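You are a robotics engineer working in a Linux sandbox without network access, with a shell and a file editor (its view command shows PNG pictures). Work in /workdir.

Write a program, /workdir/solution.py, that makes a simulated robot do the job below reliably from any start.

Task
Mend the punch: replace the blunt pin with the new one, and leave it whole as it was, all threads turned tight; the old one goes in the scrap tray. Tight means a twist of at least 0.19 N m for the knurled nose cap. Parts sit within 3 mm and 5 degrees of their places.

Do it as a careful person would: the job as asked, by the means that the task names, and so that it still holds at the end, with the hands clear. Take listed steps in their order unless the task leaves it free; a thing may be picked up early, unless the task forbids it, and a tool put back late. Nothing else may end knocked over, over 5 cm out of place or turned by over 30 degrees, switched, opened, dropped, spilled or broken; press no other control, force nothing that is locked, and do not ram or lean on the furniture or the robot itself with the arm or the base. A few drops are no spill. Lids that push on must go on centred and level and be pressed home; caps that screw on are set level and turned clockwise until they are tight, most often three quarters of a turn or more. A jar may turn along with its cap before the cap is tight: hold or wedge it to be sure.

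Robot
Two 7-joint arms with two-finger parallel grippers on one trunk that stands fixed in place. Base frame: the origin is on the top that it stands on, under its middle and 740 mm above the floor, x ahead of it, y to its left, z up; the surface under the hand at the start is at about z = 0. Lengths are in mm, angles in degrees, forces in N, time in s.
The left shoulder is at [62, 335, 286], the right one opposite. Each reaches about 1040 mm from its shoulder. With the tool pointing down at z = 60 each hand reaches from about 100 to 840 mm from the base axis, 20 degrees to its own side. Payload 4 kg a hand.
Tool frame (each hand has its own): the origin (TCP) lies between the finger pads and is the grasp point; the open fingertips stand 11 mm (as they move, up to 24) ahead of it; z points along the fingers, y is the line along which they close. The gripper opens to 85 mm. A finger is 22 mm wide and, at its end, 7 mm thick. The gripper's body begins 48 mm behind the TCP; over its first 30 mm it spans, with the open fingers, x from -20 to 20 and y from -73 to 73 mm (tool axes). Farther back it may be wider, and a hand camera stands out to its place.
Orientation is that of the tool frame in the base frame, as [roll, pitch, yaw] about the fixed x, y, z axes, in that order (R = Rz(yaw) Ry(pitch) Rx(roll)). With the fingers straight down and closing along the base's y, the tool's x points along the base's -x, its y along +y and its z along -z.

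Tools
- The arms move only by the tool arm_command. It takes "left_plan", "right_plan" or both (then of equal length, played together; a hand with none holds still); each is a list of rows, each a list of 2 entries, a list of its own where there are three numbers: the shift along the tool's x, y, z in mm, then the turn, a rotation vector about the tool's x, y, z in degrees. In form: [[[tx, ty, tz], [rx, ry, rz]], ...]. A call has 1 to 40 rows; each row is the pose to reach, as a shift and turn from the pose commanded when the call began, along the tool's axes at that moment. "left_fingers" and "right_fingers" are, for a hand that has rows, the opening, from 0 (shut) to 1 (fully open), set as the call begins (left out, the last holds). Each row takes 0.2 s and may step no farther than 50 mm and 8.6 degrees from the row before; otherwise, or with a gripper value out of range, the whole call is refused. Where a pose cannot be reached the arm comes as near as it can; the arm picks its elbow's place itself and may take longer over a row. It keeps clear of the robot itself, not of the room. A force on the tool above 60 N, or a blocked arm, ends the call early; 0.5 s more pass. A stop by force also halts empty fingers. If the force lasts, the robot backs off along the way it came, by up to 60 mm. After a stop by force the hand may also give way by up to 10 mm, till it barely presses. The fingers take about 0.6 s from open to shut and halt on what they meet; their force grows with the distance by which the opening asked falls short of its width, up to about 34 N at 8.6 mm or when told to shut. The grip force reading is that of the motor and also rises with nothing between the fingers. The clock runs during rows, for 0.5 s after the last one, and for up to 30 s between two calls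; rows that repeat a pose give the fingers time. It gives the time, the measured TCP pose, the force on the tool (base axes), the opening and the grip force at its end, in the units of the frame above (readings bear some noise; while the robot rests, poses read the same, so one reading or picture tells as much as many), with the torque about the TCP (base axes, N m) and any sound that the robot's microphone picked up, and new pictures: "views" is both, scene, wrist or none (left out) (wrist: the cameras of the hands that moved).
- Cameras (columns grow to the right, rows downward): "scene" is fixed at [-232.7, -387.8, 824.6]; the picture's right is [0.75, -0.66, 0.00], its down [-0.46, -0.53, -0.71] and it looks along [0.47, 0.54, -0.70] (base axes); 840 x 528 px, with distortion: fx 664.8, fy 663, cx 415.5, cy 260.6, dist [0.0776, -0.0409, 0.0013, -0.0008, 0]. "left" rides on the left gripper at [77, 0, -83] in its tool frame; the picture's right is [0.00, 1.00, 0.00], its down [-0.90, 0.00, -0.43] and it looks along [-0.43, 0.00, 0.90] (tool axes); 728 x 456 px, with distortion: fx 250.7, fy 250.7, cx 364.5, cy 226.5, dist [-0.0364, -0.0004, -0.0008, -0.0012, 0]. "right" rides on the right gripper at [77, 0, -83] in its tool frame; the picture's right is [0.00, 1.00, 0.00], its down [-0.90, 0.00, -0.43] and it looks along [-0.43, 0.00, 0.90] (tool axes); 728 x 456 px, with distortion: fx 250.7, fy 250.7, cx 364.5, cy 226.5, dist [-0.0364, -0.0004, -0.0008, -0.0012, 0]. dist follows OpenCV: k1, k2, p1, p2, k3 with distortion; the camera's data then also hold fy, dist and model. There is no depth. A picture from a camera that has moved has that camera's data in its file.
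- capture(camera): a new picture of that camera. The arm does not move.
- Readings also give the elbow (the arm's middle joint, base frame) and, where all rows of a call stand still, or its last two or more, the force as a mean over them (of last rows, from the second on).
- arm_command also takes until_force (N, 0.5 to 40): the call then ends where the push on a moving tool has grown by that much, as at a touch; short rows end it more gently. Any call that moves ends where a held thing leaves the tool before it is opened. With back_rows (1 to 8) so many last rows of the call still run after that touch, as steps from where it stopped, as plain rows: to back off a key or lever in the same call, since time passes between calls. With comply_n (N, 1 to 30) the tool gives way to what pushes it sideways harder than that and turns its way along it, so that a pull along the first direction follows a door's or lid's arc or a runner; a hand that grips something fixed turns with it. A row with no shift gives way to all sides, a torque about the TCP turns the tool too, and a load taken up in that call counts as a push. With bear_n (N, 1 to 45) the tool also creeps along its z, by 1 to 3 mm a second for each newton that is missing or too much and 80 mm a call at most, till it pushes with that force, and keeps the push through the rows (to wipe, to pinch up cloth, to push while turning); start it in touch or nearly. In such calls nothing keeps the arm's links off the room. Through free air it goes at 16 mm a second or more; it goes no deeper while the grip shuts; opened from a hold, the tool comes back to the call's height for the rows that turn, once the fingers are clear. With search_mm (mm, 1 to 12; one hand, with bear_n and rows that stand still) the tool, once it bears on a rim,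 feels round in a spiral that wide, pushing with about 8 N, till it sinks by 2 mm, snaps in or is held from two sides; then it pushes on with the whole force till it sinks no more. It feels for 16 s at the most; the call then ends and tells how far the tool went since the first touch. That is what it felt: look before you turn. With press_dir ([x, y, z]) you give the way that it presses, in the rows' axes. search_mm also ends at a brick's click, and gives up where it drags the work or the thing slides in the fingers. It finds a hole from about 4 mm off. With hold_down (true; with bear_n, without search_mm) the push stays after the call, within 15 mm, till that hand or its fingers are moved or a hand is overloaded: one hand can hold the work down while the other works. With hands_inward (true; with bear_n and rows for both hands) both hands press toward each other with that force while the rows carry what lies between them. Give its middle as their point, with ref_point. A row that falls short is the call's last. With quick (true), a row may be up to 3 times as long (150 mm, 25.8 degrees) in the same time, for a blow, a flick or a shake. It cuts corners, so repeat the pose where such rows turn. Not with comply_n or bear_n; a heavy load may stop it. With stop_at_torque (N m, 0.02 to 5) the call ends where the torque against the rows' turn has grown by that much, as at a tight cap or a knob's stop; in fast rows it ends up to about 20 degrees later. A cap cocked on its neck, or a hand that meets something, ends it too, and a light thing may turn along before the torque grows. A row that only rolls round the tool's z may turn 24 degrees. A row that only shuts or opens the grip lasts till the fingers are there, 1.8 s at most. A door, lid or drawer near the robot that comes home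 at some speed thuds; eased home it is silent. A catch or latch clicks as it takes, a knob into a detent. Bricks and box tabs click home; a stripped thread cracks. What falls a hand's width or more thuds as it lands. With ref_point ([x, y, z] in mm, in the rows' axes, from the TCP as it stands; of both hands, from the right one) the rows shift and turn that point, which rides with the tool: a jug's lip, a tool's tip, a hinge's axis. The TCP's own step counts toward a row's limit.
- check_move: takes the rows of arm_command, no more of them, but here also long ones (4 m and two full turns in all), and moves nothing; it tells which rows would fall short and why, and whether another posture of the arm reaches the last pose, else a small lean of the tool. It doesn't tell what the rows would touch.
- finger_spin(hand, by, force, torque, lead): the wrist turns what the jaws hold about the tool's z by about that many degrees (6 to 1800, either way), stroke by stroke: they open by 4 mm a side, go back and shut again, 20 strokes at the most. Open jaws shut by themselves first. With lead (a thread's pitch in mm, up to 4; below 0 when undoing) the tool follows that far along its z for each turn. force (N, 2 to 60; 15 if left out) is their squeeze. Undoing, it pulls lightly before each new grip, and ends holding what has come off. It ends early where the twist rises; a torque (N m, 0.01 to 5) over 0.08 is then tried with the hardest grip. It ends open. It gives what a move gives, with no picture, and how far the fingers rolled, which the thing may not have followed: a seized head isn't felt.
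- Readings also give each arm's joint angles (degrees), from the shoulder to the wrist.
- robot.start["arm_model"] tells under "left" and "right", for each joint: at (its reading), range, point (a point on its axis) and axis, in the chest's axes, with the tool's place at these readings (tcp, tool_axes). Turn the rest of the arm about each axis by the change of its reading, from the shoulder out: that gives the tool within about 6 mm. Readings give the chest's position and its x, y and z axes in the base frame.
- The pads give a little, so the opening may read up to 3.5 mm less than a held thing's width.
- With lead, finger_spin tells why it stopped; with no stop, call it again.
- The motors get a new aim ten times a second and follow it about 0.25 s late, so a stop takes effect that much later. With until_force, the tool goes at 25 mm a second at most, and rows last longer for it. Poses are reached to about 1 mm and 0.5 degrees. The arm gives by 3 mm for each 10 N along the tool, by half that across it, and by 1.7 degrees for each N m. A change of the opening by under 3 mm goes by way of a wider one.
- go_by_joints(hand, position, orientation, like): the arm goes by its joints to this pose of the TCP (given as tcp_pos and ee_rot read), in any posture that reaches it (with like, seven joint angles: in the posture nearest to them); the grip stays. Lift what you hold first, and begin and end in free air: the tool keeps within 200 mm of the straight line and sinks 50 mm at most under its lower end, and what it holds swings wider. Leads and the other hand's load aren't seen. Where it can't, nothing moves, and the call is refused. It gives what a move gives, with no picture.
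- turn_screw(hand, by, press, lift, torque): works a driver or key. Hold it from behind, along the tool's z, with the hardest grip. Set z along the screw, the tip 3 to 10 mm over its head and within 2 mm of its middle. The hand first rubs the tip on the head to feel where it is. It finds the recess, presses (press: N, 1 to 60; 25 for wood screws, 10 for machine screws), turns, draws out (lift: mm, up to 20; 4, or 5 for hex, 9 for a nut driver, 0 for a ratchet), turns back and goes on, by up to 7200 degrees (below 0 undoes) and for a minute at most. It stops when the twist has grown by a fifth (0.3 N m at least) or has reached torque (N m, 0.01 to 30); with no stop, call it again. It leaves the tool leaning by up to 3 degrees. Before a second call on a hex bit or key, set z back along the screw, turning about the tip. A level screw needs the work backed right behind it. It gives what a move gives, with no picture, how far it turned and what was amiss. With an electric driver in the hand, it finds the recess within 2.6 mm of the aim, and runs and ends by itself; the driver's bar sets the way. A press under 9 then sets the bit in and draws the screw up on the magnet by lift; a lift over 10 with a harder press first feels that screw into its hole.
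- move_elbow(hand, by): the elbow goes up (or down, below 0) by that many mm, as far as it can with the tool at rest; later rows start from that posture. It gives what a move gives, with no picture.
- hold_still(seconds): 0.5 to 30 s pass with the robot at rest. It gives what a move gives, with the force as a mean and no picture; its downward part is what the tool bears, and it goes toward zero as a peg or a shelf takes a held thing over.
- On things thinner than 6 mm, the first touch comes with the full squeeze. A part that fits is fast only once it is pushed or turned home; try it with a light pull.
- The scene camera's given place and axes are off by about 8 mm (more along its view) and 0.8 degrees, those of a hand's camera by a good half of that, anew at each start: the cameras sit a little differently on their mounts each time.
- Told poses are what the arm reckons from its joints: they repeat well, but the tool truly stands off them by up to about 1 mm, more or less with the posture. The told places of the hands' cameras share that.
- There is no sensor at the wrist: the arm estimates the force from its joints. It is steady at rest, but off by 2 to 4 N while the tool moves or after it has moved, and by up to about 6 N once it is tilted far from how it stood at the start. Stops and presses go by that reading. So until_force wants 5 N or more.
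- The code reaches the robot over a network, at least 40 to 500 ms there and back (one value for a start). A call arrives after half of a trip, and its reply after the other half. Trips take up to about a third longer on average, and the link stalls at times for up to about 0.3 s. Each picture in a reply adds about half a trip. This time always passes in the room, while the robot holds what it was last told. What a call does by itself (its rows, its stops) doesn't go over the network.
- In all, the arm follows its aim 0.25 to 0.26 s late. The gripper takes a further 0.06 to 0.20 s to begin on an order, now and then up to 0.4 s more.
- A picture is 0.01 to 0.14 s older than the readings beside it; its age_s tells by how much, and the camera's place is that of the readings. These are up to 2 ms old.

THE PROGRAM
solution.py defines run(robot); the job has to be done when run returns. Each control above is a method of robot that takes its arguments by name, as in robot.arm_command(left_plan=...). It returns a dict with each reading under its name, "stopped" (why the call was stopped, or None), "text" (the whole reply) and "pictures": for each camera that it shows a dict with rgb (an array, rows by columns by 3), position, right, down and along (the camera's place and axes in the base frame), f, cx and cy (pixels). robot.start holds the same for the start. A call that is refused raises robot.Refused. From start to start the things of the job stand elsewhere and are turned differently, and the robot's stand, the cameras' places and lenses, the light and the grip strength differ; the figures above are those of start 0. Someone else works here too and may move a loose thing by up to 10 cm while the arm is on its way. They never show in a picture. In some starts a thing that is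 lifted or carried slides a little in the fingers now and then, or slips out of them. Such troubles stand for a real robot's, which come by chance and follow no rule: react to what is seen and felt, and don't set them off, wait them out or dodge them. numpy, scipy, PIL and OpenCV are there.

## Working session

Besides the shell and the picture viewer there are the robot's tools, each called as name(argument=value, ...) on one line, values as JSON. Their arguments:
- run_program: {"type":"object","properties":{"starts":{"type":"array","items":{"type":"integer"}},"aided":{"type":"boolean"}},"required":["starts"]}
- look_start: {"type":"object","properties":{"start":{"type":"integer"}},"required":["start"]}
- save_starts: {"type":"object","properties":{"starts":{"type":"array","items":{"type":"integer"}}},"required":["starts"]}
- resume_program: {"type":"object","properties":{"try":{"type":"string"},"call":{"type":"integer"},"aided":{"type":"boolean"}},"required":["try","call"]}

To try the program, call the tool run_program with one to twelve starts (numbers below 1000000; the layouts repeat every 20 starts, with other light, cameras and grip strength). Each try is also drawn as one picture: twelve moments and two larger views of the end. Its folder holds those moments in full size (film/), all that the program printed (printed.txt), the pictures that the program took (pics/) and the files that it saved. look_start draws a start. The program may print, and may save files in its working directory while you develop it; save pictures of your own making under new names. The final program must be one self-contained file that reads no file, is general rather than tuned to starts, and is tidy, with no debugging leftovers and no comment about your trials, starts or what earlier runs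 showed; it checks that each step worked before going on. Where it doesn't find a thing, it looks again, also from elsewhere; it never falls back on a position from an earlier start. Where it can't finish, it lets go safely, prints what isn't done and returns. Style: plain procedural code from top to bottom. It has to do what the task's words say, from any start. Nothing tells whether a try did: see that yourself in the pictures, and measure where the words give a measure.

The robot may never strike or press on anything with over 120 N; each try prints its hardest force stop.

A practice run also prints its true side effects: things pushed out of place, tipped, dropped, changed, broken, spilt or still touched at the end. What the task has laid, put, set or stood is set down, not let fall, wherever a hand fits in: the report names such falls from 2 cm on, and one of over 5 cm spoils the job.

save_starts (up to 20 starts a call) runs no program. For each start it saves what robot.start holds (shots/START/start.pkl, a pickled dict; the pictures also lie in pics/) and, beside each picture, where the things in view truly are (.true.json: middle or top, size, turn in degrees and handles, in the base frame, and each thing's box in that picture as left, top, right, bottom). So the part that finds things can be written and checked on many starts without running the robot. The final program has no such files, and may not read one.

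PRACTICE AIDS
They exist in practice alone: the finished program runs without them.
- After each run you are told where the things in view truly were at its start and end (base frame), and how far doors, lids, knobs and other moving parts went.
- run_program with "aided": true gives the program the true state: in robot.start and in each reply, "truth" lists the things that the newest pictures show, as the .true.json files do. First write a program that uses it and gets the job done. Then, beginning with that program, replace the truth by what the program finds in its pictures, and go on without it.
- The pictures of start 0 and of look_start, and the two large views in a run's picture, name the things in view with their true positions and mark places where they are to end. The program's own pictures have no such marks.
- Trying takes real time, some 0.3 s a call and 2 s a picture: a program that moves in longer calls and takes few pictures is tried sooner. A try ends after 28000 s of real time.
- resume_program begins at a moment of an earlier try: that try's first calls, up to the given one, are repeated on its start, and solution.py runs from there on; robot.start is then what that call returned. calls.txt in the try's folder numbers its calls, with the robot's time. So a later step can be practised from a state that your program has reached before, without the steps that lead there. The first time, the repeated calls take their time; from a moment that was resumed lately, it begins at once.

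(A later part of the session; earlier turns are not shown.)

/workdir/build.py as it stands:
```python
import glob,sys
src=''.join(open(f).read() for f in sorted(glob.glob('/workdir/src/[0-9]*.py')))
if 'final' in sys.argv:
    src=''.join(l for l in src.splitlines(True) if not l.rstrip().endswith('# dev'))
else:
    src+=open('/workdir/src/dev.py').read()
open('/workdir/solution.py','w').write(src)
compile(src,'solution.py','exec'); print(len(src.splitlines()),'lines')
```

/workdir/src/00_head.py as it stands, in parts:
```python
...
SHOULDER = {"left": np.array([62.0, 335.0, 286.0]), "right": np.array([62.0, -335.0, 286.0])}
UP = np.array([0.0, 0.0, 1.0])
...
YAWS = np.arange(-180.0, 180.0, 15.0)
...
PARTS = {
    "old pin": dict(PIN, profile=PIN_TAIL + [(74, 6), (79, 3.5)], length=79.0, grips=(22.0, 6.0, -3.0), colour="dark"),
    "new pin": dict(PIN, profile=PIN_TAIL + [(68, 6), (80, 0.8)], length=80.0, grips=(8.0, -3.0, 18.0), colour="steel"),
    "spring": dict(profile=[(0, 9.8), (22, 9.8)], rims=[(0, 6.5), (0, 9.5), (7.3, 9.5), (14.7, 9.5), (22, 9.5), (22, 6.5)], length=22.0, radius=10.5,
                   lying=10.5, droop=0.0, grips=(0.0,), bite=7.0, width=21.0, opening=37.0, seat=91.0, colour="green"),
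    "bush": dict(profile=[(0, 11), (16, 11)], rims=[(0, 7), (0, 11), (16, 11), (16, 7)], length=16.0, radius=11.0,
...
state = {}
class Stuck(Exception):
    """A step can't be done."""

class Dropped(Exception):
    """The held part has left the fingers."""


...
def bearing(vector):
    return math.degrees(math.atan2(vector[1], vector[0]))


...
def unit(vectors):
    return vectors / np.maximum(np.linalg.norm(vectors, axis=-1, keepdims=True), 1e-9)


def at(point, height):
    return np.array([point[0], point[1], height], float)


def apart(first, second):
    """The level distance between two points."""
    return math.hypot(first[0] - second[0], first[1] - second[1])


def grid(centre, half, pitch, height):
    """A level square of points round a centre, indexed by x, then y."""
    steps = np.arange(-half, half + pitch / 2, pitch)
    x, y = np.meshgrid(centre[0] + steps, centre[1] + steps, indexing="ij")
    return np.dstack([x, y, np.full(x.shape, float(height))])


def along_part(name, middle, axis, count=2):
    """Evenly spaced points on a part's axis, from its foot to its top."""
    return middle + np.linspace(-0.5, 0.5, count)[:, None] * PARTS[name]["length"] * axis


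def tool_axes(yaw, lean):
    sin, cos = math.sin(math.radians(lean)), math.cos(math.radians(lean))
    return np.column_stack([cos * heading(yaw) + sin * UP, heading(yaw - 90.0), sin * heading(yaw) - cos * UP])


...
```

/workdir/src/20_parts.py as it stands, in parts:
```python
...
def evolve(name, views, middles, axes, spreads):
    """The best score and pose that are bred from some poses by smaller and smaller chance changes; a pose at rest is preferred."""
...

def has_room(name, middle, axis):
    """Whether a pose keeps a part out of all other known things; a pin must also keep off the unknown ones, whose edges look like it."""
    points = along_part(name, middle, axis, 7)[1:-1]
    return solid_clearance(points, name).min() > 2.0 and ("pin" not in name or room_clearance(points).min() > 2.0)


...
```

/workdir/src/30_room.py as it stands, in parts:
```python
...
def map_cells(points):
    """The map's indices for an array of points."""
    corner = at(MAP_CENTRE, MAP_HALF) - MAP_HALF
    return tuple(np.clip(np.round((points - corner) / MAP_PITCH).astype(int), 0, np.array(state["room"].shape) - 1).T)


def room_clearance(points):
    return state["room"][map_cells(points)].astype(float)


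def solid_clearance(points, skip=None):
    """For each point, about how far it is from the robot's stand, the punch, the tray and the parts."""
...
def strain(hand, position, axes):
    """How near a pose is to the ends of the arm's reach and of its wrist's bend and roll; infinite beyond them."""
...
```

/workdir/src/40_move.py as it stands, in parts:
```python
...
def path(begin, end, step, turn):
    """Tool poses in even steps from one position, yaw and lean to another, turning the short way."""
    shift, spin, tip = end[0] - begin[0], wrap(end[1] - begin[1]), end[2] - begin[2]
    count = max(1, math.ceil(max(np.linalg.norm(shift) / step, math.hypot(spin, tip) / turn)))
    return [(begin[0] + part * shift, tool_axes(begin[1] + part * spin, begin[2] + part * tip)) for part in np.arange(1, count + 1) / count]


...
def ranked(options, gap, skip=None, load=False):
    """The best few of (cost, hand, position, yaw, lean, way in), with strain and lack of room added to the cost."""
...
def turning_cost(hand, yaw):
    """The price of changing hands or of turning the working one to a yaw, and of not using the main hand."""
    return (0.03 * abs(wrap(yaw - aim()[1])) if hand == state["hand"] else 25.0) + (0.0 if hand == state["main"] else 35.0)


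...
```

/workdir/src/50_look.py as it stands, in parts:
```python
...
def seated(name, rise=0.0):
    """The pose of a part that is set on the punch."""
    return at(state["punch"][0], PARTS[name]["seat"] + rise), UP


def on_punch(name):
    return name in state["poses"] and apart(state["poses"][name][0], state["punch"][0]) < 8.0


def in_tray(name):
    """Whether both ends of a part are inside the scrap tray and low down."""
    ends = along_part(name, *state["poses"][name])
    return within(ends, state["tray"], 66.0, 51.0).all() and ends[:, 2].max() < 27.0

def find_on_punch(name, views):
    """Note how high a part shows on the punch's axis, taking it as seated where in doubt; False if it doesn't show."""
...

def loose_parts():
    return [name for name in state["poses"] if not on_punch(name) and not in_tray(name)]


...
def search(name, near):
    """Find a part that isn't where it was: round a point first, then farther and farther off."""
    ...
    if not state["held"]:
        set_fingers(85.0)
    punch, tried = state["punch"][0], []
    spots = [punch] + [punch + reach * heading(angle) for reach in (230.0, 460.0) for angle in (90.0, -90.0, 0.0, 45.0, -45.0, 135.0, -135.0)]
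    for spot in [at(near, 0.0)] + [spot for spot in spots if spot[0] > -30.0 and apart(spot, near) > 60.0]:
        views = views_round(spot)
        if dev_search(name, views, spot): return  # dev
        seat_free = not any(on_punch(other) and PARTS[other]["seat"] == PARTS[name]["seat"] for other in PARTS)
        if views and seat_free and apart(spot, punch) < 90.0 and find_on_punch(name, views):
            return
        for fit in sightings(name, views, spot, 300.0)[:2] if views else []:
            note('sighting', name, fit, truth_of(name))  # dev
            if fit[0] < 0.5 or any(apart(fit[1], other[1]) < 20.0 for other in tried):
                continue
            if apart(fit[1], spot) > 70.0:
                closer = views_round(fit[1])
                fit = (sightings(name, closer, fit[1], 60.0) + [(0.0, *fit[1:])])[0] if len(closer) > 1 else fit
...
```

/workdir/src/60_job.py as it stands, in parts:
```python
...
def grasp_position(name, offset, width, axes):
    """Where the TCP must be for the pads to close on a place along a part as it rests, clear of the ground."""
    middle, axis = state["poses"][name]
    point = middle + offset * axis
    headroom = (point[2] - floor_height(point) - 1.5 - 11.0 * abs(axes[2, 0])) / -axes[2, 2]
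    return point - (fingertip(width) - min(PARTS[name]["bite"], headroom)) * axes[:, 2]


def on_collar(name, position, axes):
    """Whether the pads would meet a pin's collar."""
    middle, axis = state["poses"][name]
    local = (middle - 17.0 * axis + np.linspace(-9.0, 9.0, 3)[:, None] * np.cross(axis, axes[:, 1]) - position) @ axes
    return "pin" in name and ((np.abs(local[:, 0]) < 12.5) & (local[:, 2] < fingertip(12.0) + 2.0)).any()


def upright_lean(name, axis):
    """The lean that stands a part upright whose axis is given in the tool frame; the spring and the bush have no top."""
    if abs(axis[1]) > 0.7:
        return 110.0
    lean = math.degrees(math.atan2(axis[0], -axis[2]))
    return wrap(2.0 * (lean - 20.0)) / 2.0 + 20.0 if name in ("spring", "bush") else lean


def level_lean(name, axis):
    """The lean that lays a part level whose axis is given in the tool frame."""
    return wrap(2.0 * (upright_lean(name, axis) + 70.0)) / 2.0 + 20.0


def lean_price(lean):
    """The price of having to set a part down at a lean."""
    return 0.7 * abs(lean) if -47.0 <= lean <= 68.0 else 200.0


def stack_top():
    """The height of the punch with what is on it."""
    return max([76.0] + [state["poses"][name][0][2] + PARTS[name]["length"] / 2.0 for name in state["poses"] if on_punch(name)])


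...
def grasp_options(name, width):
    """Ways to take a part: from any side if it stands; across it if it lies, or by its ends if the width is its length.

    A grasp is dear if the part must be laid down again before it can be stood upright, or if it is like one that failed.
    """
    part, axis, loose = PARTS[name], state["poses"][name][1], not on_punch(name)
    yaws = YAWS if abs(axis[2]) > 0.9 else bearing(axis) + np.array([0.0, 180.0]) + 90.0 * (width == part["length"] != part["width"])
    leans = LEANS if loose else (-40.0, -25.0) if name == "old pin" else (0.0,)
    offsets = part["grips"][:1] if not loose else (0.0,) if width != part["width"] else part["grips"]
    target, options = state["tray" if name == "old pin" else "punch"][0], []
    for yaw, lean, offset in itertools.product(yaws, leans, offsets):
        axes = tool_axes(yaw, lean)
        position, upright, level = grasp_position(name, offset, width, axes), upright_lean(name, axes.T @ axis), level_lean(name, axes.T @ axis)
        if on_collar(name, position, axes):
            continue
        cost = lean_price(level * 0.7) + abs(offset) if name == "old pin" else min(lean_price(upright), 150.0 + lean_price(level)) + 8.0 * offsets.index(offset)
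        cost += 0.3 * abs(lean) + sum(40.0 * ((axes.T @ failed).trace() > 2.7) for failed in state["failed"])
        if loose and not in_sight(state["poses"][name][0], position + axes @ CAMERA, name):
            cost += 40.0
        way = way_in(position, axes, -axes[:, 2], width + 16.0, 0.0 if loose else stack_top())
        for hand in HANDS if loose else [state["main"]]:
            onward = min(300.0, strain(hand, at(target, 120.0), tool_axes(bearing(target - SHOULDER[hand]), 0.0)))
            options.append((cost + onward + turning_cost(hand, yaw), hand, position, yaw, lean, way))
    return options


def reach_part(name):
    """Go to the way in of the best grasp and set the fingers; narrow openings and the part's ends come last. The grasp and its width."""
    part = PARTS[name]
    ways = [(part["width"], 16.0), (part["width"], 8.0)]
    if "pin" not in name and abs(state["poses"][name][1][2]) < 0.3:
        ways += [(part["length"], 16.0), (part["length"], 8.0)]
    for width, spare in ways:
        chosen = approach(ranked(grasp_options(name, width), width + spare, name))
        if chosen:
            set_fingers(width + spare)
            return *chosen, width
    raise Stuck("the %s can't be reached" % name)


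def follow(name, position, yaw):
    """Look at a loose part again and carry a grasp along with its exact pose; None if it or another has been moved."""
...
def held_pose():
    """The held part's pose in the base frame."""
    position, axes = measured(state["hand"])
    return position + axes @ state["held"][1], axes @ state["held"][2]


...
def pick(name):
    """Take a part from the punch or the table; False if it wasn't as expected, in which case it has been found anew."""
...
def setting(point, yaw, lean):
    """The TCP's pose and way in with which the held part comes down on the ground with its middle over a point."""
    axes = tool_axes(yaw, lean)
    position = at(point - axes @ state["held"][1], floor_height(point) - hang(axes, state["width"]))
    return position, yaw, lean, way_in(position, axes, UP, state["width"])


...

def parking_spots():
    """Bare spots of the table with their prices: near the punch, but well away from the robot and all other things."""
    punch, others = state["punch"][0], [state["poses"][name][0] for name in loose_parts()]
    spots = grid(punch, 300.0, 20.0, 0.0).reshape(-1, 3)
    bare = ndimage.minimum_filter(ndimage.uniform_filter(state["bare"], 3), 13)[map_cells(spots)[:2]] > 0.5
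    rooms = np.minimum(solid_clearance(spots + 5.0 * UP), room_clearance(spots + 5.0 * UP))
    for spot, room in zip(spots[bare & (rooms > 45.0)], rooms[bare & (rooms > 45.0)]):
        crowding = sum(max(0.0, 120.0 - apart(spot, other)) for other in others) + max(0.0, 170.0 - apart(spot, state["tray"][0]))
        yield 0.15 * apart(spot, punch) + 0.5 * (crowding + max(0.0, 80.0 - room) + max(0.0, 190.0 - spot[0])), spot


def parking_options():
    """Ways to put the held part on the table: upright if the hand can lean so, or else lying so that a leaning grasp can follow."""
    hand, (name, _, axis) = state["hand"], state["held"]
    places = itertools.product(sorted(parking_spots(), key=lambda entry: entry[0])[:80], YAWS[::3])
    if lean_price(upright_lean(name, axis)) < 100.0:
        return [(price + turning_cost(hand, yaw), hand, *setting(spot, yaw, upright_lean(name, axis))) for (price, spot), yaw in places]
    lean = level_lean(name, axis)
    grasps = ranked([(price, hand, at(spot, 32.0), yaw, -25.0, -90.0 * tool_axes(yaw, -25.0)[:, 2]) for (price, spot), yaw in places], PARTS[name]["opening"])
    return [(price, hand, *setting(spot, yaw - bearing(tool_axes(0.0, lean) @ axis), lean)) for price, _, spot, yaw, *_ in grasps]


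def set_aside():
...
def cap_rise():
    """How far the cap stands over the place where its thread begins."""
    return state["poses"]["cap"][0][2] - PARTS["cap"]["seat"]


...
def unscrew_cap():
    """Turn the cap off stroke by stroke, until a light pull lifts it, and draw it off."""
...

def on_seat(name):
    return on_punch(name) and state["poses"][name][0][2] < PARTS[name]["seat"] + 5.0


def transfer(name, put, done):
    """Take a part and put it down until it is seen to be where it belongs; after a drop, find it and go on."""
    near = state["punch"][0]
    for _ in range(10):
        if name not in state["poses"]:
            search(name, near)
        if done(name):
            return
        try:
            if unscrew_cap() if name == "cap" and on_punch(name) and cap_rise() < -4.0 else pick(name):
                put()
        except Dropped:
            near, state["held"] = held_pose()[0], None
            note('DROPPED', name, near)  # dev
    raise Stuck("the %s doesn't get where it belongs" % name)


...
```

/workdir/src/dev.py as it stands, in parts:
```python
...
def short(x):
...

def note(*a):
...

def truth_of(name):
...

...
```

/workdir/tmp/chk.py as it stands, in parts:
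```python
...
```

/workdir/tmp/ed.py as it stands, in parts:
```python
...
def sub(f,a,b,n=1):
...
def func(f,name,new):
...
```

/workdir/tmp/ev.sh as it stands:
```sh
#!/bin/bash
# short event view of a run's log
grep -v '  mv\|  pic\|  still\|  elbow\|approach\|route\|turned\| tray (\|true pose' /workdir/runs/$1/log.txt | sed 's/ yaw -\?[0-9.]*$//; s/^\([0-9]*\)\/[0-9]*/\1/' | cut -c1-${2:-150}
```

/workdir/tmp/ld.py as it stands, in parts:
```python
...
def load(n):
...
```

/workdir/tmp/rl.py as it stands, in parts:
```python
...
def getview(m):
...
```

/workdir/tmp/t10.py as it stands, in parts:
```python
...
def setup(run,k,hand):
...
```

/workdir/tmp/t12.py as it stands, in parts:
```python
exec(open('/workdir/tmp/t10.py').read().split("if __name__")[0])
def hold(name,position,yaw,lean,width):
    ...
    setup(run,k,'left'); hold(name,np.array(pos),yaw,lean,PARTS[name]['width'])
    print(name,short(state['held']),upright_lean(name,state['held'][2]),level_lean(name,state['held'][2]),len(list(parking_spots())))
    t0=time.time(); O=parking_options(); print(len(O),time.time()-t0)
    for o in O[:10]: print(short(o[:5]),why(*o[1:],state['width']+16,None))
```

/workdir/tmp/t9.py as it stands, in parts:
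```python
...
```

```bash
cd /workdir; cat tmp/ed.py; cat > tmp/e1.py <<'EOF'
import sys; sys.path.insert(0,'/workdir/tmp')
from ed import sub, func
J='/workdir/src/60_job.py'
func(J,'parking_spots','''def parking_spots():
    """The best bare spots of the table with their prices: near the punch and in easy reach, but well away from all other things."""
    hand, punch, others = state["hand"], state["punch"][0], [state["poses"][name][0] for name in loose_parts()]
    spots = grid(punch, 300.0, 25.0, 0.0).reshape(-1, 3)
    bare = ndimage.minimum_filter(ndimage.uniform_filter(state["bare"], 3), 13)[map_cells(spots)[:2]] > 0.5
    rooms = np.minimum(solid_clearance(spots + 5.0 * UP), room_clearance(spots + 5.0 * UP))
    priced = []
    for spot, room in zip(spots[bare & (rooms > 45.0)], rooms[bare & (rooms > 45.0)]):
        crowding = sum(max(0.0, 120.0 - apart(spot, other)) for other in others) + max(0.0, 170.0 - apart(spot, state["tray"][0]))
        reach = min(100.0, strain(hand, at(spot, 35.0), tool_axes(bearing(spot - SHOULDER[hand]), 0.0)))
        priced.append((0.15 * apart(spot, punch) + 0.5 * (crowding + reach + max(0.0, 80.0 - room) + max(0.0, 190.0 - spot[0])), spot))
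    return sorted(priced, key=lambda entry: entry[0])[:80]


def regrasp_price(name, spot, top):
    """The price of the leaning grasp that can stand a part upright which lies at a spot with its top toward a bearing."""
    options = [(0.0, state["main"], at(spot, 32.0), yaw, lean, -90.0 * tool_axes(yaw, lean)[:, 2]) for yaw, lean in ((top, -25.0), (top + 180.0, 45.0))]
    return min((option[0] for option in ranked(options, PARTS[name]["opening"])), default=300.0)
''')
func(J,'parking_options','''def parking_options():
    """Ways to put the held part on the table: upright if the hand can lean so, or else lying so that a leaning grasp can follow."""
    hand, (name, _, axis) = state["hand"], state["held"]
    upright = lean_price(upright_lean(name, axis)) < 100.0
    lean = upright_lean(name, axis) if upright else level_lean(name, axis)
    for (price, spot), yaw in itertools.product(parking_spots(), YAWS[::3]):
        position, way = setting(spot, yaw, lean)[::3]
        if strain(hand, position, tool_axes(yaw, lean)) < math.inf:
            onward = 0.0 if upright else regrasp_price(name, spot, bearing(tool_axes(yaw, lean) @ axis))
            yield price + onward + turning_cost(hand, yaw), hand, position, yaw, lean, way
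''')
sub(J,'''    raise Stuck("the %s can't be reached" % name)


def follow''','''    raise Blocked("the %s can't be reached" % name)


def follow''')
func(J,'transfer','''def transfer(name, put, done, may_clear=True):
    """Take a part and put it down until it is seen to be where it belongs; find it after a drop, and clear away a part that blocks it."""
    near = state["punch"][0]
    for _ in range(10):
        if name not in state["poses"]:
            search(name, near)
        if done(name):
            return
        try:
            if unscrew_cap() if name == "cap" and on_punch(name) and cap_rise() < -4.0 else pick(name):
                put()
        except Dropped:
            near, state["held"] = held_pose()[0], None
            note('DROPPED', name, near)  # dev
        except Blocked:
            place = state["poses"][name][0]
            distance, neighbour = min(((apart(state["poses"][other][0], place), other) for other in loose_parts() if other != name), default=(math.inf, None))
            if distance > 90.0 or not may_clear:
                raise
            note('CLEAR', neighbour, distance)  # dev
            transfer(neighbour, set_aside, lambda other: apart(state["poses"][other][0], place) > distance + 20.0, False)
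    raise Stuck("the %s doesn't get where it belongs" % name)
''')
sub('/workdir/src/00_head.py','''class Dropped(Exception):''','''class Blocked(Stuck):
    """There is no room for the hand round a part."""


class Dropped(Exception):''')
sub('/workdir/src/00_head.py','grips=(22.0, 6.0, -3.0), colour="dark"','grips=(22.0, 6.0, -3.0, -33.0), colour="dark"')
EOF
python tmp/e1.py; python build.py; sed -i 's/O=parking_options(); print(len(O),time.time()-t0)/O=ranked(parking_options(),state["width"]+16); print(len(O),time.time()-t0)/; s/O\[:10\]/O[:4]/' tmp/t12.py; python tmp/t12.py
```

```text
import re
def sub(f,a,b,n=1):
    f='/workdir/src/'+f; s=open(f).read(); assert s.count(a)>=1,('missing',a[:60]); assert n==0 or s.count(a)==n,('count',s.count(a),a[:60]); open(f,'w').write(s.replace(a,b))
def func(f,name,new):
    f='/workdir/src/'+f; s=open(f).read()
    m=re.search(r'^(@[^\n]*\n)?def %s\(.*?(?=^\S|\Z)'%name,s,re.S|re.M) 
    i=s.index('def %s('%name); j=s.index('\n',i)
    k=re.search(r'^\S',s[j:],re.M); e=j+k.start() if k else len(s)
    open(f,'w').write(s[:i]+(new.strip('\n')+'\n\n\n' if new.strip() else '')+s[e:])
1552 lines
spring (spring [0.02 -0.00 16.8] [1.00 0.00 -0.00]) 90.0 0.0 367
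0 0.12485146522521973
new pin (new pin [7.5 0.00 17.7] [-0.86 -0.00 0.51]) -120.50011568346302 -30.500115683463022 367
0 0.1303873062133789
bush (bush [0.03 -0.00 18.3] [1.00 0.00 -0.00]) 90.0 0.0 368
0 0.13496661186218262Traceback (most recent call last):
  File "/workdir/tmp/e1.py", line 4, in <module>
    func(J,'parking_spots','''def parking_spots():
    ~~~~^^^^^^^^^^^^^^^^^^^^^^^^^^^^^^^^^^^^^^^^^^
        """The best bare spots of the table with their prices: near the punch and in easy reach, but well away from all other things."""
        ^^^^^^^^^^^^^^^^^^^^^^^^^^^^^^^^^^^^^^^^^^^^^^^^^^^^^^^^^^^^^^^^^^^^^^^^^^^^^^^^^^^^^^^^^^^^^^^^^^^^^^^^^^^^^^^^^^^^^^^^^^^^^^^^
    ...<15 lines>...
        return min((option[0] for option in ranked(options, PARTS[name]["opening"])), default=300.0)
        ^^^^^^^^^^^^^^^^^^^^^^^^^^^^^^^^^^^^^^^^^^^^^^^^^^^^^^^^^^^^^^^^^^^^^^^^^^^^^^^^^^^^^^^^^^^^
    ''')
    ^^^^
  File "/workdir/tmp/ed.py", line 5, in func
    f='/workdir/src/'+f; s=open(f).read()
                           ~~~~^^^
FileNotFoundError: [Errno 2] No such file or directory: '/workdir/src//workdir/src/60_job.py'
```

```bash
cd /workdir; bash tmp/ev.sh 023_start57 190 | sed -n 1,75p
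```

```text
0 ===== find the punch, the tray and the new pin
77 calibrate left 6 ([3.2 -2.60 -0.61 -0.17 -0.35 0.30] [253.5 -69.9 0.00] 90.0) TRUE [253.0, -70.0, 94.0] tilt 0
77 SEARCH new pin [253.5 -69.9 0.00] (0 1 2 3 4 10 11 12 13 14 15) ((237.0 -1.00 40.0) 0 -128.0)
77 first sight ((0.81 [237.5 -0.68 40.0] [0.00 0.00 1.00]) (0.52 [280.0 -236.3 8.7] [0.99 -0.09 -0.10])) TRUE [237.0, -1.0, 40.0] tilt 0
77 ===== take the cap off
192 confirm cap 1.36 [374.7 -90.5 29.0] [0.00 0.00 1.00] shift [1.00 0.00 0.00] TRUE [374.0, -90.0, 29.0] tilt 0
192 ===== take the bush off
207 DROPPED bush [253.5 -71.1 148.2]
221 SEARCH bush [253.5 -71.1 0.00] (18 19 20) ((253.0 -70.0 110.0) 0 -91.0)
221 on punch bush 0.85 -1.00 TRUE [253.0, -70.0, 110.0] tilt 0
250 confirm bush 1.26 [373.6 29.9 8.0] [0.00 0.00 1.00] shift [0.00 -0.30 0.00] TRUE [373.0, 30.0, 8.0] tilt 0
250 ===== take the spring off
270 INJECTED drop spring [193.3 -190.2 163.8]
270 DROPPED spring [193.3 -190.2 163.8]
287 SEARCH spring [193.3 -190.2 0.00] (23 24 25) ((203.0 -249.0 11.0) 0 -97.0)
287 sighting spring (1.24 [203.5 -249.2 11.0] [0.00 0.00 1.00]) TRUE [203.0, -249.0, 11.0] tilt 0
287 ===== scrap the old pin
323 in tray 0.60 ([290.4 -306.3 13.9] [0.12 0.99 -0.02]) TRUE [291.0, -307.0, 13.0] tilt 95
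338 SEARCH old pin [279.0 -311.0 0.00] (28 29) ((291.0 -307.0 13.0) 95 -6.0)
338 sighting old pin (0.87 [292.6 -307.9 12.7] [-0.02 1.00 -0.10]) TRUE [291.0, -307.0, 13.0] tilt 95
338 ===== fit the new pin
345 confirm new pin 0.62 [236.9 -1.58 40.0] [0.00 0.00 1.00] shift [-0.60 -0.90 0.00] TRUE [237.0, -1.0, 40.0] tilt 0
350 confirm new pin 0.78 [236.9 -2.33 40.0] [0.00 0.00 1.00] shift [0.00 -0.75 0.00] TRUE [237.0, -1.0, 40.0] tilt 0
361 INJECTED drop new pin [254.4 -69.9 123.3]
361 DROPPED new pin [254.4 -69.9 123.3]
378 SEARCH new pin [254.4 -69.9 0.00] (33 34 35) ((266.0 -65.0 109.0) 22 -137.0)
378 on punch new pin 0.20 3.5 TRUE [266.0, -65.0, 109.0] tilt 22
378 sighting new pin (0.50 [223.8 -274.6 8.7] [-0.07 0.99 -0.10]) TRUE [266.0, -65.0, 109.0] tilt 22
378 sighting new pin (0.37 [380.9 -34.0 8.7] [-0.95 -0.29 -0.10]) TRUE [266.0, -65.0, 109.0] tilt 22
405 SEARCH new pin [253.5 160.1 0.00] (36 37 38) ((266.0 -65.0 109.0) 22 -137.0)
405 sighting new pin (0.52 [8.2 56.7 8.7] [0.99 -0.13 -0.10]) TRUE [266.0, -65.0, 109.0] tilt 22
456 calibrate right 6 ([2.20 0.28 -7.7 -0.18 0.17 -0.22] [252.6 -70.3 0.00] 90.0) TRUE [374.0, -90.0, 29.0] tilt 0
473   closer new pin (0.33 [-39.0 90.4 8.7] [-0.03 -1.00 -0.10]) TRUE [266.0, -65.0, 109.0] tilt 22
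473 sighting new pin (0.47 [36.3 56.2 8.7] [0.74 -0.66 -0.10]) TRUE [266.0, -65.0, 109.0] tilt 22
492 SEARCH new pin [253.5 -299.9 0.00] (48 49 50) ((266.0 -65.0 109.0) 22 -137.0)
492 sighting new pin (0.32 [222.6 -274.2 46.4] [0.16 -0.15 0.98]) TRUE [266.0, -65.0, 109.0] tilt 22
492 sighting new pin (0.21 [382.8 -119.7 8.7] [0.69 0.71 -0.10]) TRUE [266.0, -65.0, 109.0] tilt 22
519 SEARCH new pin [483.5 -69.9 0.00] (51 52 53) ((266.0 -65.0 109.0) 22 -137.0)
519 sighting new pin (0.64 [335.5 -324.3 8.7] [-0.13 -0.99 -0.10]) TRUE [266.0, -65.0, 109.0] tilt 22
540   closer new pin (0.00 [335.5 -324.3 8.7] [-0.13 -0.99 -0.10]) TRUE [266.0, -65.0, 109.0] tilt 22
540 sighting new pin (0.64 [335.5 -324.4 8.7] [-0.13 -0.99 -0.10]) TRUE [266.0, -65.0, 109.0] tilt 22
573 SEARCH new pin [416.2 92.7 0.00] (57 58 59) ((266.0 -65.0 109.0) 22 -137.0)
573 sighting new pin (0.53 [275.9 -230.0 8.7] [-0.97 -0.23 -0.10]) TRUE [266.0, -65.0, 109.0] tilt 22
595   closer new pin (0.50 [279.2 -239.0 15.1] [1.00 -0.01 0.04]) TRUE [266.0, -65.0, 109.0] tilt 22
595 sighting new pin (0.48 [283.8 -234.2 8.7] [0.99 -0.06 -0.10]) TRUE [266.0, -65.0, 109.0] tilt 22
612 SEARCH new pin [416.2 -232.5 0.00] (63 64 65) ((266.0 -65.0 109.0) 22 -137.0)
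612 sighting new pin (0.47 [335.6 -293.1 8.7] [-0.11 0.99 -0.10]) TRUE [266.0, -65.0, 109.0] tilt 22
612 sighting new pin (0.47 [335.4 -293.1 8.7] [-0.11 0.99 -0.10]) TRUE [266.0, -65.0, 109.0] tilt 22
640 SEARCH new pin [90.9 92.7 0.00] (66 67 68) ((266.0 -65.0 109.0) 22 -137.0)
640 sighting new pin (0.50 [253.4 -0.58 8.7] [-0.99 -0.08 -0.10]) TRUE [266.0, -65.0, 109.0] tilt 22
640 sighting new pin (0.38 [214.3 -97.1 20.7] [-0.15 0.98 -0.10]) TRUE [266.0, -65.0, 109.0] tilt 22
683 SEARCH new pin [90.9 -232.5 0.00] (70) ((266.0 -65.0 109.0) 22 -137.0)
699 SEARCH new pin [253.5 390.1 0.00] (71 72 73) ((266.0 -65.0 109.0) 22 -137.0)
699 sighting new pin (0.40 [368.1 608.5 8.7] [-1.00 -0.00 -0.10]) TRUE [266.0, -65.0, 109.0] tilt 22
699 sighting new pin (0.36 [68.5 609.2 8.7] [0.99 0.11 -0.10]) TRUE [266.0, -65.0, 109.0] tilt 22
732 SEARCH new pin [253.5 -529.9 0.00] (74 75 76) ((266.0 -65.0 109.0) 22 -137.0)
732 sighting new pin (0.45 [277.3 -382.0 8.7] [-1.00 0.01 -0.10]) TRUE [266.0, -65.0, 109.0] tilt 22
732 sighting new pin (0.44 [280.5 -382.7 8.7] [1.00 -0.02 -0.10]) TRUE [266.0, -65.0, 109.0] tilt 22
732 SEARCH new pin [713.5 -69.9 0.00] () None
766 SEARCH new pin [578.8 255.4 0.00] (77 78 79) ((266.0 -65.0 109.0) 22 -137.0)
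766 sighting new pin (0.72 [356.6 166.1 8.7] [-0.05 -0.99 -0.10]) TRUE [266.0, -65.0, 109.0] tilt 22
788   closer new pin (0.54 [362.3 169.2 8.7] [-0.17 -0.98 -0.10]) TRUE [266.0, -65.0, 109.0] tilt 22
788 sighting new pin (0.72 [356.5 166.1 8.7] [-0.04 -0.99 -0.10]) TRUE [266.0, -65.0, 109.0] tilt 22
820 SEARCH new pin [578.8 -395.2 0.00] (83 84 85) ((266.0 -65.0 109.0) 22 -137.0)
820 sighting new pin (0.56 [340.4 -325.4 8.7] [-0.12 -0.99 -0.10]) TRUE [266.0, -65.0, 109.0] tilt 22
820 sighting new pin (0.52 [339.6 -270.6 8.7] [-0.00 -1.00 -0.10]) TRUE [266.0, -65.0, 109.0] tilt 22
847   closer new pin (0.51 [334.0 -325.0 8.7] [-0.08 -0.99 -0.10]) TRUE [266.0, -65.0, 109.0] tilt 22
847 STUCK the new pin isn't in sight
852 ===== fit the spring
875 confirm spring 1.25 [204.1 -249.2 11.0] [0.00 0.00 1.00] shift [0.60 0.00 0.00] TRUE [203.0, -249.0, 11.0] tilt 0
882 confirm spring 0.97 [204.8 -248.9 11.0] [0.00 0.00 1.00] shift [0.68 0.30 0.00] TRUE [203.0, -249.0, 11.0] tilt 0
894 fit spring [0.00 0.00 -6.0]
897 on punch spring 1.06 -2.50 TRUE [252.0, -70.0, 86.0] tilt 0
897 ===== fit the bush
906 confirm bush 1.13 [373.6 29.3 8.0] [0.00 0.00 1.00] shift [0.00 -0.60 0.00] TRUE [374.0, 30.0, 8.0] tilt 0
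```

```bash
cd /workdir; sed -i "s#/workdir/src/##g" tmp/e1.py; python tmp/e1.py; python build.py; python tmp/t12.py
cat > tmp/t14.py <<'EOF'
exec(open('/workdir/tmp/t10.py').read().split("if __name__")[0])
def perched(name, views):
    """The best fit of a part that is caught askew on top of the punch."""
    length, chance = PARTS[name]["length"], np.random.default_rng(0)
    axes = unit(UP + chance.normal(0.0, [0.25, 0.25, 0.0], (3000, 3)))
    middles = at(state["punch"][0], stack_top()) + chance.uniform(-0.1, 0.6, (3000, 1)) * length * axes
    return evolve(name, views, middles, axes, (3.0, 2.0, 2.0, 1.0, 1.0, 0.5, 0.5, 0.25, 0.0))
for d in sorted(glob.glob('/workdir/runs/02[23]_start*')):
    run=d.split('/')[-1]
    if not os.path.exists(d+'/searches.pkl'): continue
    S=pickle.load(open(d+'/searches.pkl','rb')); M=setup(run,-1,'left')
    for s in S[1:]:
        if apart(s['spot'],s['punch'][0])<90 and s['idx']:
            views=[getview(M[i]) for i in s['idx']]; state.update(poses=s['poses'],punch=s['punch'],tray=s['tray'])
            t0=time.time(); f=perched(s['name'],views); t=s['truth']
            print(run,s['name'],short(f),has_room(s['name'],*f[1:]),t and (t['centre'],t['tilt']),'%.1fs'%(time.time()-t0))
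EOF
python tmp/t14.py
```

```text
1573 lines
spring (spring [0.02 -0.00 16.8] [1.00 0.00 -0.00]) 90.0 0.0 80
10 2.309019088745117
(50.8 left [352.4 -45.0 26.6] -135.0 0.00) (strain 0.00 room 28.0 [404.7 -18.1 106.6] solid 48.7 [320.5 -4.1 45.7] low 65.0 fore 53.5)
(52.0 left [352.4 -70.0 26.6] -135.0 0.00) (strain 0.00 room 32.0 [404.7 -43.1 106.6] solid 46.1 [318.1 -62.6 65.0] low 65.0 fore 59.8)
(54.6 left [352.4 -70.0 26.6] -90.0 0.00) (strain 0.00 room 17.6 [419.1 -50.0 74.6] solid 27.0 [300.9 -89.0 45.7] low 65.0 fore 59.8)
(55.2 left [352.4 -45.0 26.6] -90.0 0.00) (strain 0.00 room 11.0 [419.1 -25.0 74.6] solid 44.9 [311.9 -64.0 65.0] low 65.0 fore 53.5)
new pin (new pin [7.5 0.00 17.7] [-0.86 -0.00 0.51]) -120.50011568346302 -30.500115683463022 80
10 2.0923705101013184
(69.0 left [205.1 54.8 29.5] 0.00 -30.5) (strain 0.00 room 24.8 [259.4 119.9 82.3] solid 23.8 [230.9 7.8 35.8] low 46.7 fore 63.1)
(69.5 left [254.4 56.6 29.5] 45.0 -30.5) (strain 2.91 room 11.2 [305.4 128.8 71.1] solid 23.2 [309.3 45.1 44.3] low 46.7 fore 142.1)
(73.6 left [429.4 81.6 29.5] 45.0 -30.5) (strain 0.00 room 47.2 [480.4 40.7 81.1] solid 35.6 [480.4 153.8 71.1] low 46.7 fore 129.6)
(75.4 left [425.8 78.0 29.5] -135.0 -30.5) (strain 0.00 room 16.8 [437.9 -1.86 71.5] solid 32.8 [334.1 7.5 54.8] low 46.7 fore 84.0)
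bush (bush [0.03 -0.00 18.3] [1.00 0.00 -0.00]) 90.0 0.0 80
10 2.1988933086395264
(50.0 left [327.4 -45.0 29.3] -45.0 0.00) (strain 0.00 room 32.0 [388.8 -11.9 77.3] solid 23.6 [295.1 -86.3 48.5] low 67.7 fore 77.5)
(50.8 left [327.4 -20.0 29.3] -90.0 0.00) (strain 0.00 room 31.0 [394.2 -0.00 77.3] solid 36.5 [275.4 -1.00 48.5] low 67.7 fore 72.8)
(51.0 left [327.4 -20.0 29.3] -45.0 0.00) (strain 0.00 room 36.0 [388.8 13.1 77.3] solid 39.2 [304.0 -70.2 58.1] low 67.7 fore 72.8)
(51.4 left [327.4 -45.0 29.3] -90.0 0.00) (strain 0.00 room 31.0 [394.2 -25.0 77.3] solid 45.1 [308.4 -64.0 67.7] low 67.7 fore 77.5)
022_start51 old pin (0.00 [472.0 -99.1 101.4] [0.04 -0.06 1.00]) False ([707.0, -58.0, 13.0], 95) 0.1s
022_start51 new pin (0.48 [471.2 -97.8 97.9] [0.00 -0.01 1.00]) False ([470.0, -97.0, 97.0], 0) 0.1s
022_start51 new pin (0.51 [471.1 -97.6 96.7] [0.00 -0.01 1.00]) False ([470.0, -97.0, 97.0], 0) 0.1s
023_start40 spring (0.32 [194.4 82.9 143.5] [0.16 0.12 -0.98]) False ([379.0, 190.0, 10.0], 90) 0.1s
023_start43 new pin (0.16 [255.0 -74.7 84.1] [0.20 -0.54 0.82]) False ([275.0, 45.0, 9.0], 95) 0.1s
023_start43 bush (0.12 [245.3 -75.2 44.0] [0.00 0.00 1.00]) False ([436.0, -23.0, 8.0], 180) 0.1s
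023_start45 bush (0.18 [200.5 120.1 44.0] [0.00 0.00 1.00]) False None 0.1s
023_start46 cap (0.05 [202.1 79.4 65.0] [0.00 0.00 1.00]) False ([241.0, 165.0, 29.0], 180) 0.1s
023_start48 new pin (0.59 [152.0 -69.8 96.7] [0.00 -0.02 1.00]) False ([153.0, -70.0, 97.0], 0) 0.1s
023_start54 new pin (0.64 [202.8 29.6 98.0] [0.00 -0.01 1.00]) False ([203.0, 30.0, 97.0], 0) 0.1s
023_start54 cap (0.08 [202.6 30.7 65.0] [0.00 0.00 1.00]) False ([293.0, 30.0, 29.0], 0) 0.1s
023_start57 bush (0.18 [248.4 -78.4 44.0] [0.00 0.00 -1.00]) False ([253.0, -70.0, 110.0], 0) 0.1s
023_start57 new pin (0.58 [266.3 -65.2 108.6] [0.37 0.13 0.92]) True ([266.0, -65.0, 109.0], 22) 0.1s
023_start59 cap (0.07 [203.1 -71.6 65.0] [0.00 0.00 1.00]) False ([432.0, 197.0, 19.0], 90) 0.1s
023_start59 spring (1.07 [200.1 -71.2 84.2] [0.01 0.02 1.00]) False ([201.0, -71.0, 86.0], 0) 0.1s
```

```bash
cd /workdir; cat > tmp/e2.py <<'EOF'
import sys; sys.path.insert(0,'/workdir/tmp')
from ed import sub, func
func('20_parts.py','has_room','''def has_room(name, middle, axis):
    """Whether a pose keeps a part out of all other things."""
    points = along_part(name, middle, axis, 7)[1:-1]
    return min(solid_clearance(points, name).min(), room_clearance(points).min()) > 2.0
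''')
func('50_look.py','on_punch','''def on_punch(name):
    return name in state["poses"] and apart(state["poses"][name][0], state["punch"][0]) < 28.0 and state["poses"][name][0][2] > 80.0


def stack_top():
    """The height of the punch with what is on it."""
    return max([76.0] + [state["poses"][name][0][2] + PARTS[name]["length"] / 2.0 for name in state["poses"] if on_punch(name)])
''')
func('60_job.py','stack_top','')
sub('50_look.py','''def loose_parts():''','''def find_askew(name, views):
    """Note the pose of a part that is caught askew on top of the punch; False if it doesn't show there."""
    chance = np.random.default_rng(0)
    axes = unit(UP + chance.normal(0.0, [0.25, 0.25, 0.0], (3000, 3)))
    middles = at(state["punch"][0], stack_top()) + chance.uniform(-0.1, 0.6, (3000, 1)) * PARTS[name]["length"] * axes
    score, middle, axis = evolve(name, views, middles, axes, (3.0, 2.0, 2.0, 1.0, 1.0, 0.5, 0.5, 0.25, 0.0))
    shown = score > (0.45 if "pin" in name else 0.6) and middle[2] > 80.0
    note('askew', name, score, middle, axis, truth_of(name))  # dev
    if shown:
        state["poses"][name] = middle, axis
    return shown


def loose_parts():''')
sub('50_look.py','''        if views and seat_free and apart(spot, punch) < 90.0 and find_on_punch(name, views):''',
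'''        if len(views) > 1 and apart(spot, punch) < 90.0 and (seat_free and find_on_punch(name, views) or find_askew(name, views)):''')
sub('60_job.py','''    yaws = YAWS if abs(axis[2]) > 0.9 else bearing(axis) + np.array([0.0, 180.0]) + 90.0 * (width == part["length"] != part["width"])
''','')
sub('60_job.py','''itertools.product(yaws, leans, offsets):
        axes = tool_axes(yaw, lean)
        position, upright, level = grasp_position(name, offset, width, axes), upright_lean(name, axes.T @ axis), level_lean(name, axes.T @ axis)
        if on_collar(name, position, axes):
            continue
''','''itertools.product(bearing(axis) + YAWS, leans, offsets):
        axes = tool_axes(yaw, lean)
        position, upright, level = grasp_position(name, offset, width, axes), upright_lean(name, axes.T @ axis), level_lean(name, axes.T @ axis)
        skew = abs(axes[:, 1] @ axis) if width == part["width"] else np.linalg.norm(np.cross(axes[:, 1], axis))
        if skew > 0.12 or on_collar(name, position, axes):
            continue
''')
sub('60_job.py','''"""Ways to take a part: from any side if it stands; across it if it lies, or by its ends if the width is its length.''','''"""Ways to take a part with the pads flat on its sides, or on its ends if the width is its length.''')
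func('60_job.py','on_seat','''def on_seat(name):
    return np.linalg.norm(state["poses"][name][0] - seated(name)[0]) < 5.0
''')
EOF
python tmp/e2.py; python build.py; python tmp/chk.py; python tmp/t9.py
```

```text
1586 lines
undefined set()
unused ['run'] []
31_4 old pin ([557.6 -49.9 8.7] [0.16 -0.98 -0.10]) right
    12.0 16.0 10 ['(88.5 right [553.0 -21.6 27.5] -80.8 -15.0)', '(89.0 right [553.0 -21.6 27.5] 99.2 15.0)'] 0.1s
    12.0 8.0 10 ['(72.3 right [558.5 -55.8 25.5] -80.8 0.00)', '(72.8 right [558.5 -55.8 25.5] 99.2 0.00)'] 0.1s
32_0 new pin ([81.1 -19.8 40.0] [0.00 0.00 1.00]) right
    12.0 16.0 10 ['(48.6 right [84.5 -19.8 55.2] 0.00 -25.0)', '(50.5 right [83.1 -20.3 55.7] -15.0 -15.0)'] 0.7s
    12.0 8.0 10 ['(49.2 right [84.5 -19.8 55.2] 0.00 -25.0)', '(50.4 right [85.6 -21.0 54.5] -15.0 -35.0)'] 0.7s
2_20 cap ([438.3 99.7 18.5] [0.48 0.88 0.00]) right
    36.0 16.0 0 [] 0.2s
    36.0 8.0 0 [] 0.2s
    58.0 16.0 0 [] 0.1s
    58.0 8.0 0 [] 0.1s
34_6 new pin ([64.4 33.0 8.7] [-0.47 0.88 -0.10]) right
    12.0 16.0 0 [] 0.1s
    12.0 8.0 1 ['(119.9 right [44.2 70.5 24.3] -61.6 55.0)'] 0.1s
35_2 bush ([277.7 3.6 44.0] [0.00 0.00 1.00]) right
    22.0 16.0 10 ['(38.0 right [282.2 6.2 63.3] 30.0 -15.0)', '(41.7 right [277.7 3.6 62.3] 30.0 0.00)'] 0.3s
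    22.0 8.0 10 ['(43.1 right [277.7 3.6 62.3] 30.0 0.00)', '(48.1 right [282.2 6.2 63.3] 30.0 -15.0)'] 0.4s
36_9 spring ([204.8 217.8 10.5] [0.09 1.00 0.00]) left
    21.0 16.0 8 ['(155.7 right [205.6 225.8 27.7] 84.9 -25.0)', '(197.9 left [204.1 209.8 27.7] 84.9 25.0)'] 0.0s
    21.0 8.0 8 ['(155.7 right [205.6 225.8 27.7] 84.9 -25.0)', '(197.9 left [204.1 209.8 27.7] 84.9 25.0)'] 0.0s
    22.0 16.0 10 ['(178.0 left [212.8 217.1 27.7] -5.1 -25.0)', '(185.6 left [216.5 216.8 27.3] -5.1 -35.0)'] 0.1s
    22.0 8.0 10 ['(178.0 left [212.8 217.1 27.7] -5.1 -25.0)', '(185.6 left [216.5 216.8 27.3] -5.1 -35.0)'] 0.1s
38_6 new pin ([259.8 106.1 8.7] [-0.22 -0.97 -0.10]) right
    12.0 16.0 10 ['(174.6 right [260.5 109.0 25.5] 77.1 0.00)', '(199.4 right [259.4 104.2 27.5] 77.1 15.0)'] 0.1s
    12.0 8.0 10 ['(175.5 right [260.5 109.0 25.5] 77.1 0.00)', '(199.7 right [259.4 104.2 27.5] 77.1 15.0)'] 0.1s
38_7 new pin ([353.9 145.1 8.7] [0.99 -0.07 -0.10]) right
    12.0 16.0 10 ['(173.4 right [351.0 145.3 25.5] 176.1 0.00)', '(174.1 right [361.9 144.6 25.5] 176.1 0.00)'] 0.1s
    12.0 8.0 10 ['(173.4 right [351.0 145.3 25.5] 176.1 0.00)', '(174.1 right [361.9 144.6 25.5] 176.1 0.00)'] 0.1s
39_3 old pin ([282.3 -241.6 8.7] [0.99 0.05 -0.10]) left
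    12.0 16.0 10 ['(67.2 left [304.2 -240.4 25.5] 3.0 0.00)', '(72.4 left [304.2 -240.4 25.5] -177.0 0.00)'] 0.1s
    12.0 8.0 10 ['(67.4 left [304.2 -240.4 25.5] 3.0 0.00)', '(72.6 left [304.2 -240.4 25.5] -177.0 0.00)'] 0.1s
```

```bash
cd /workdir; echo '{}' > tmp/dev.json
```

```text
(no output)
```

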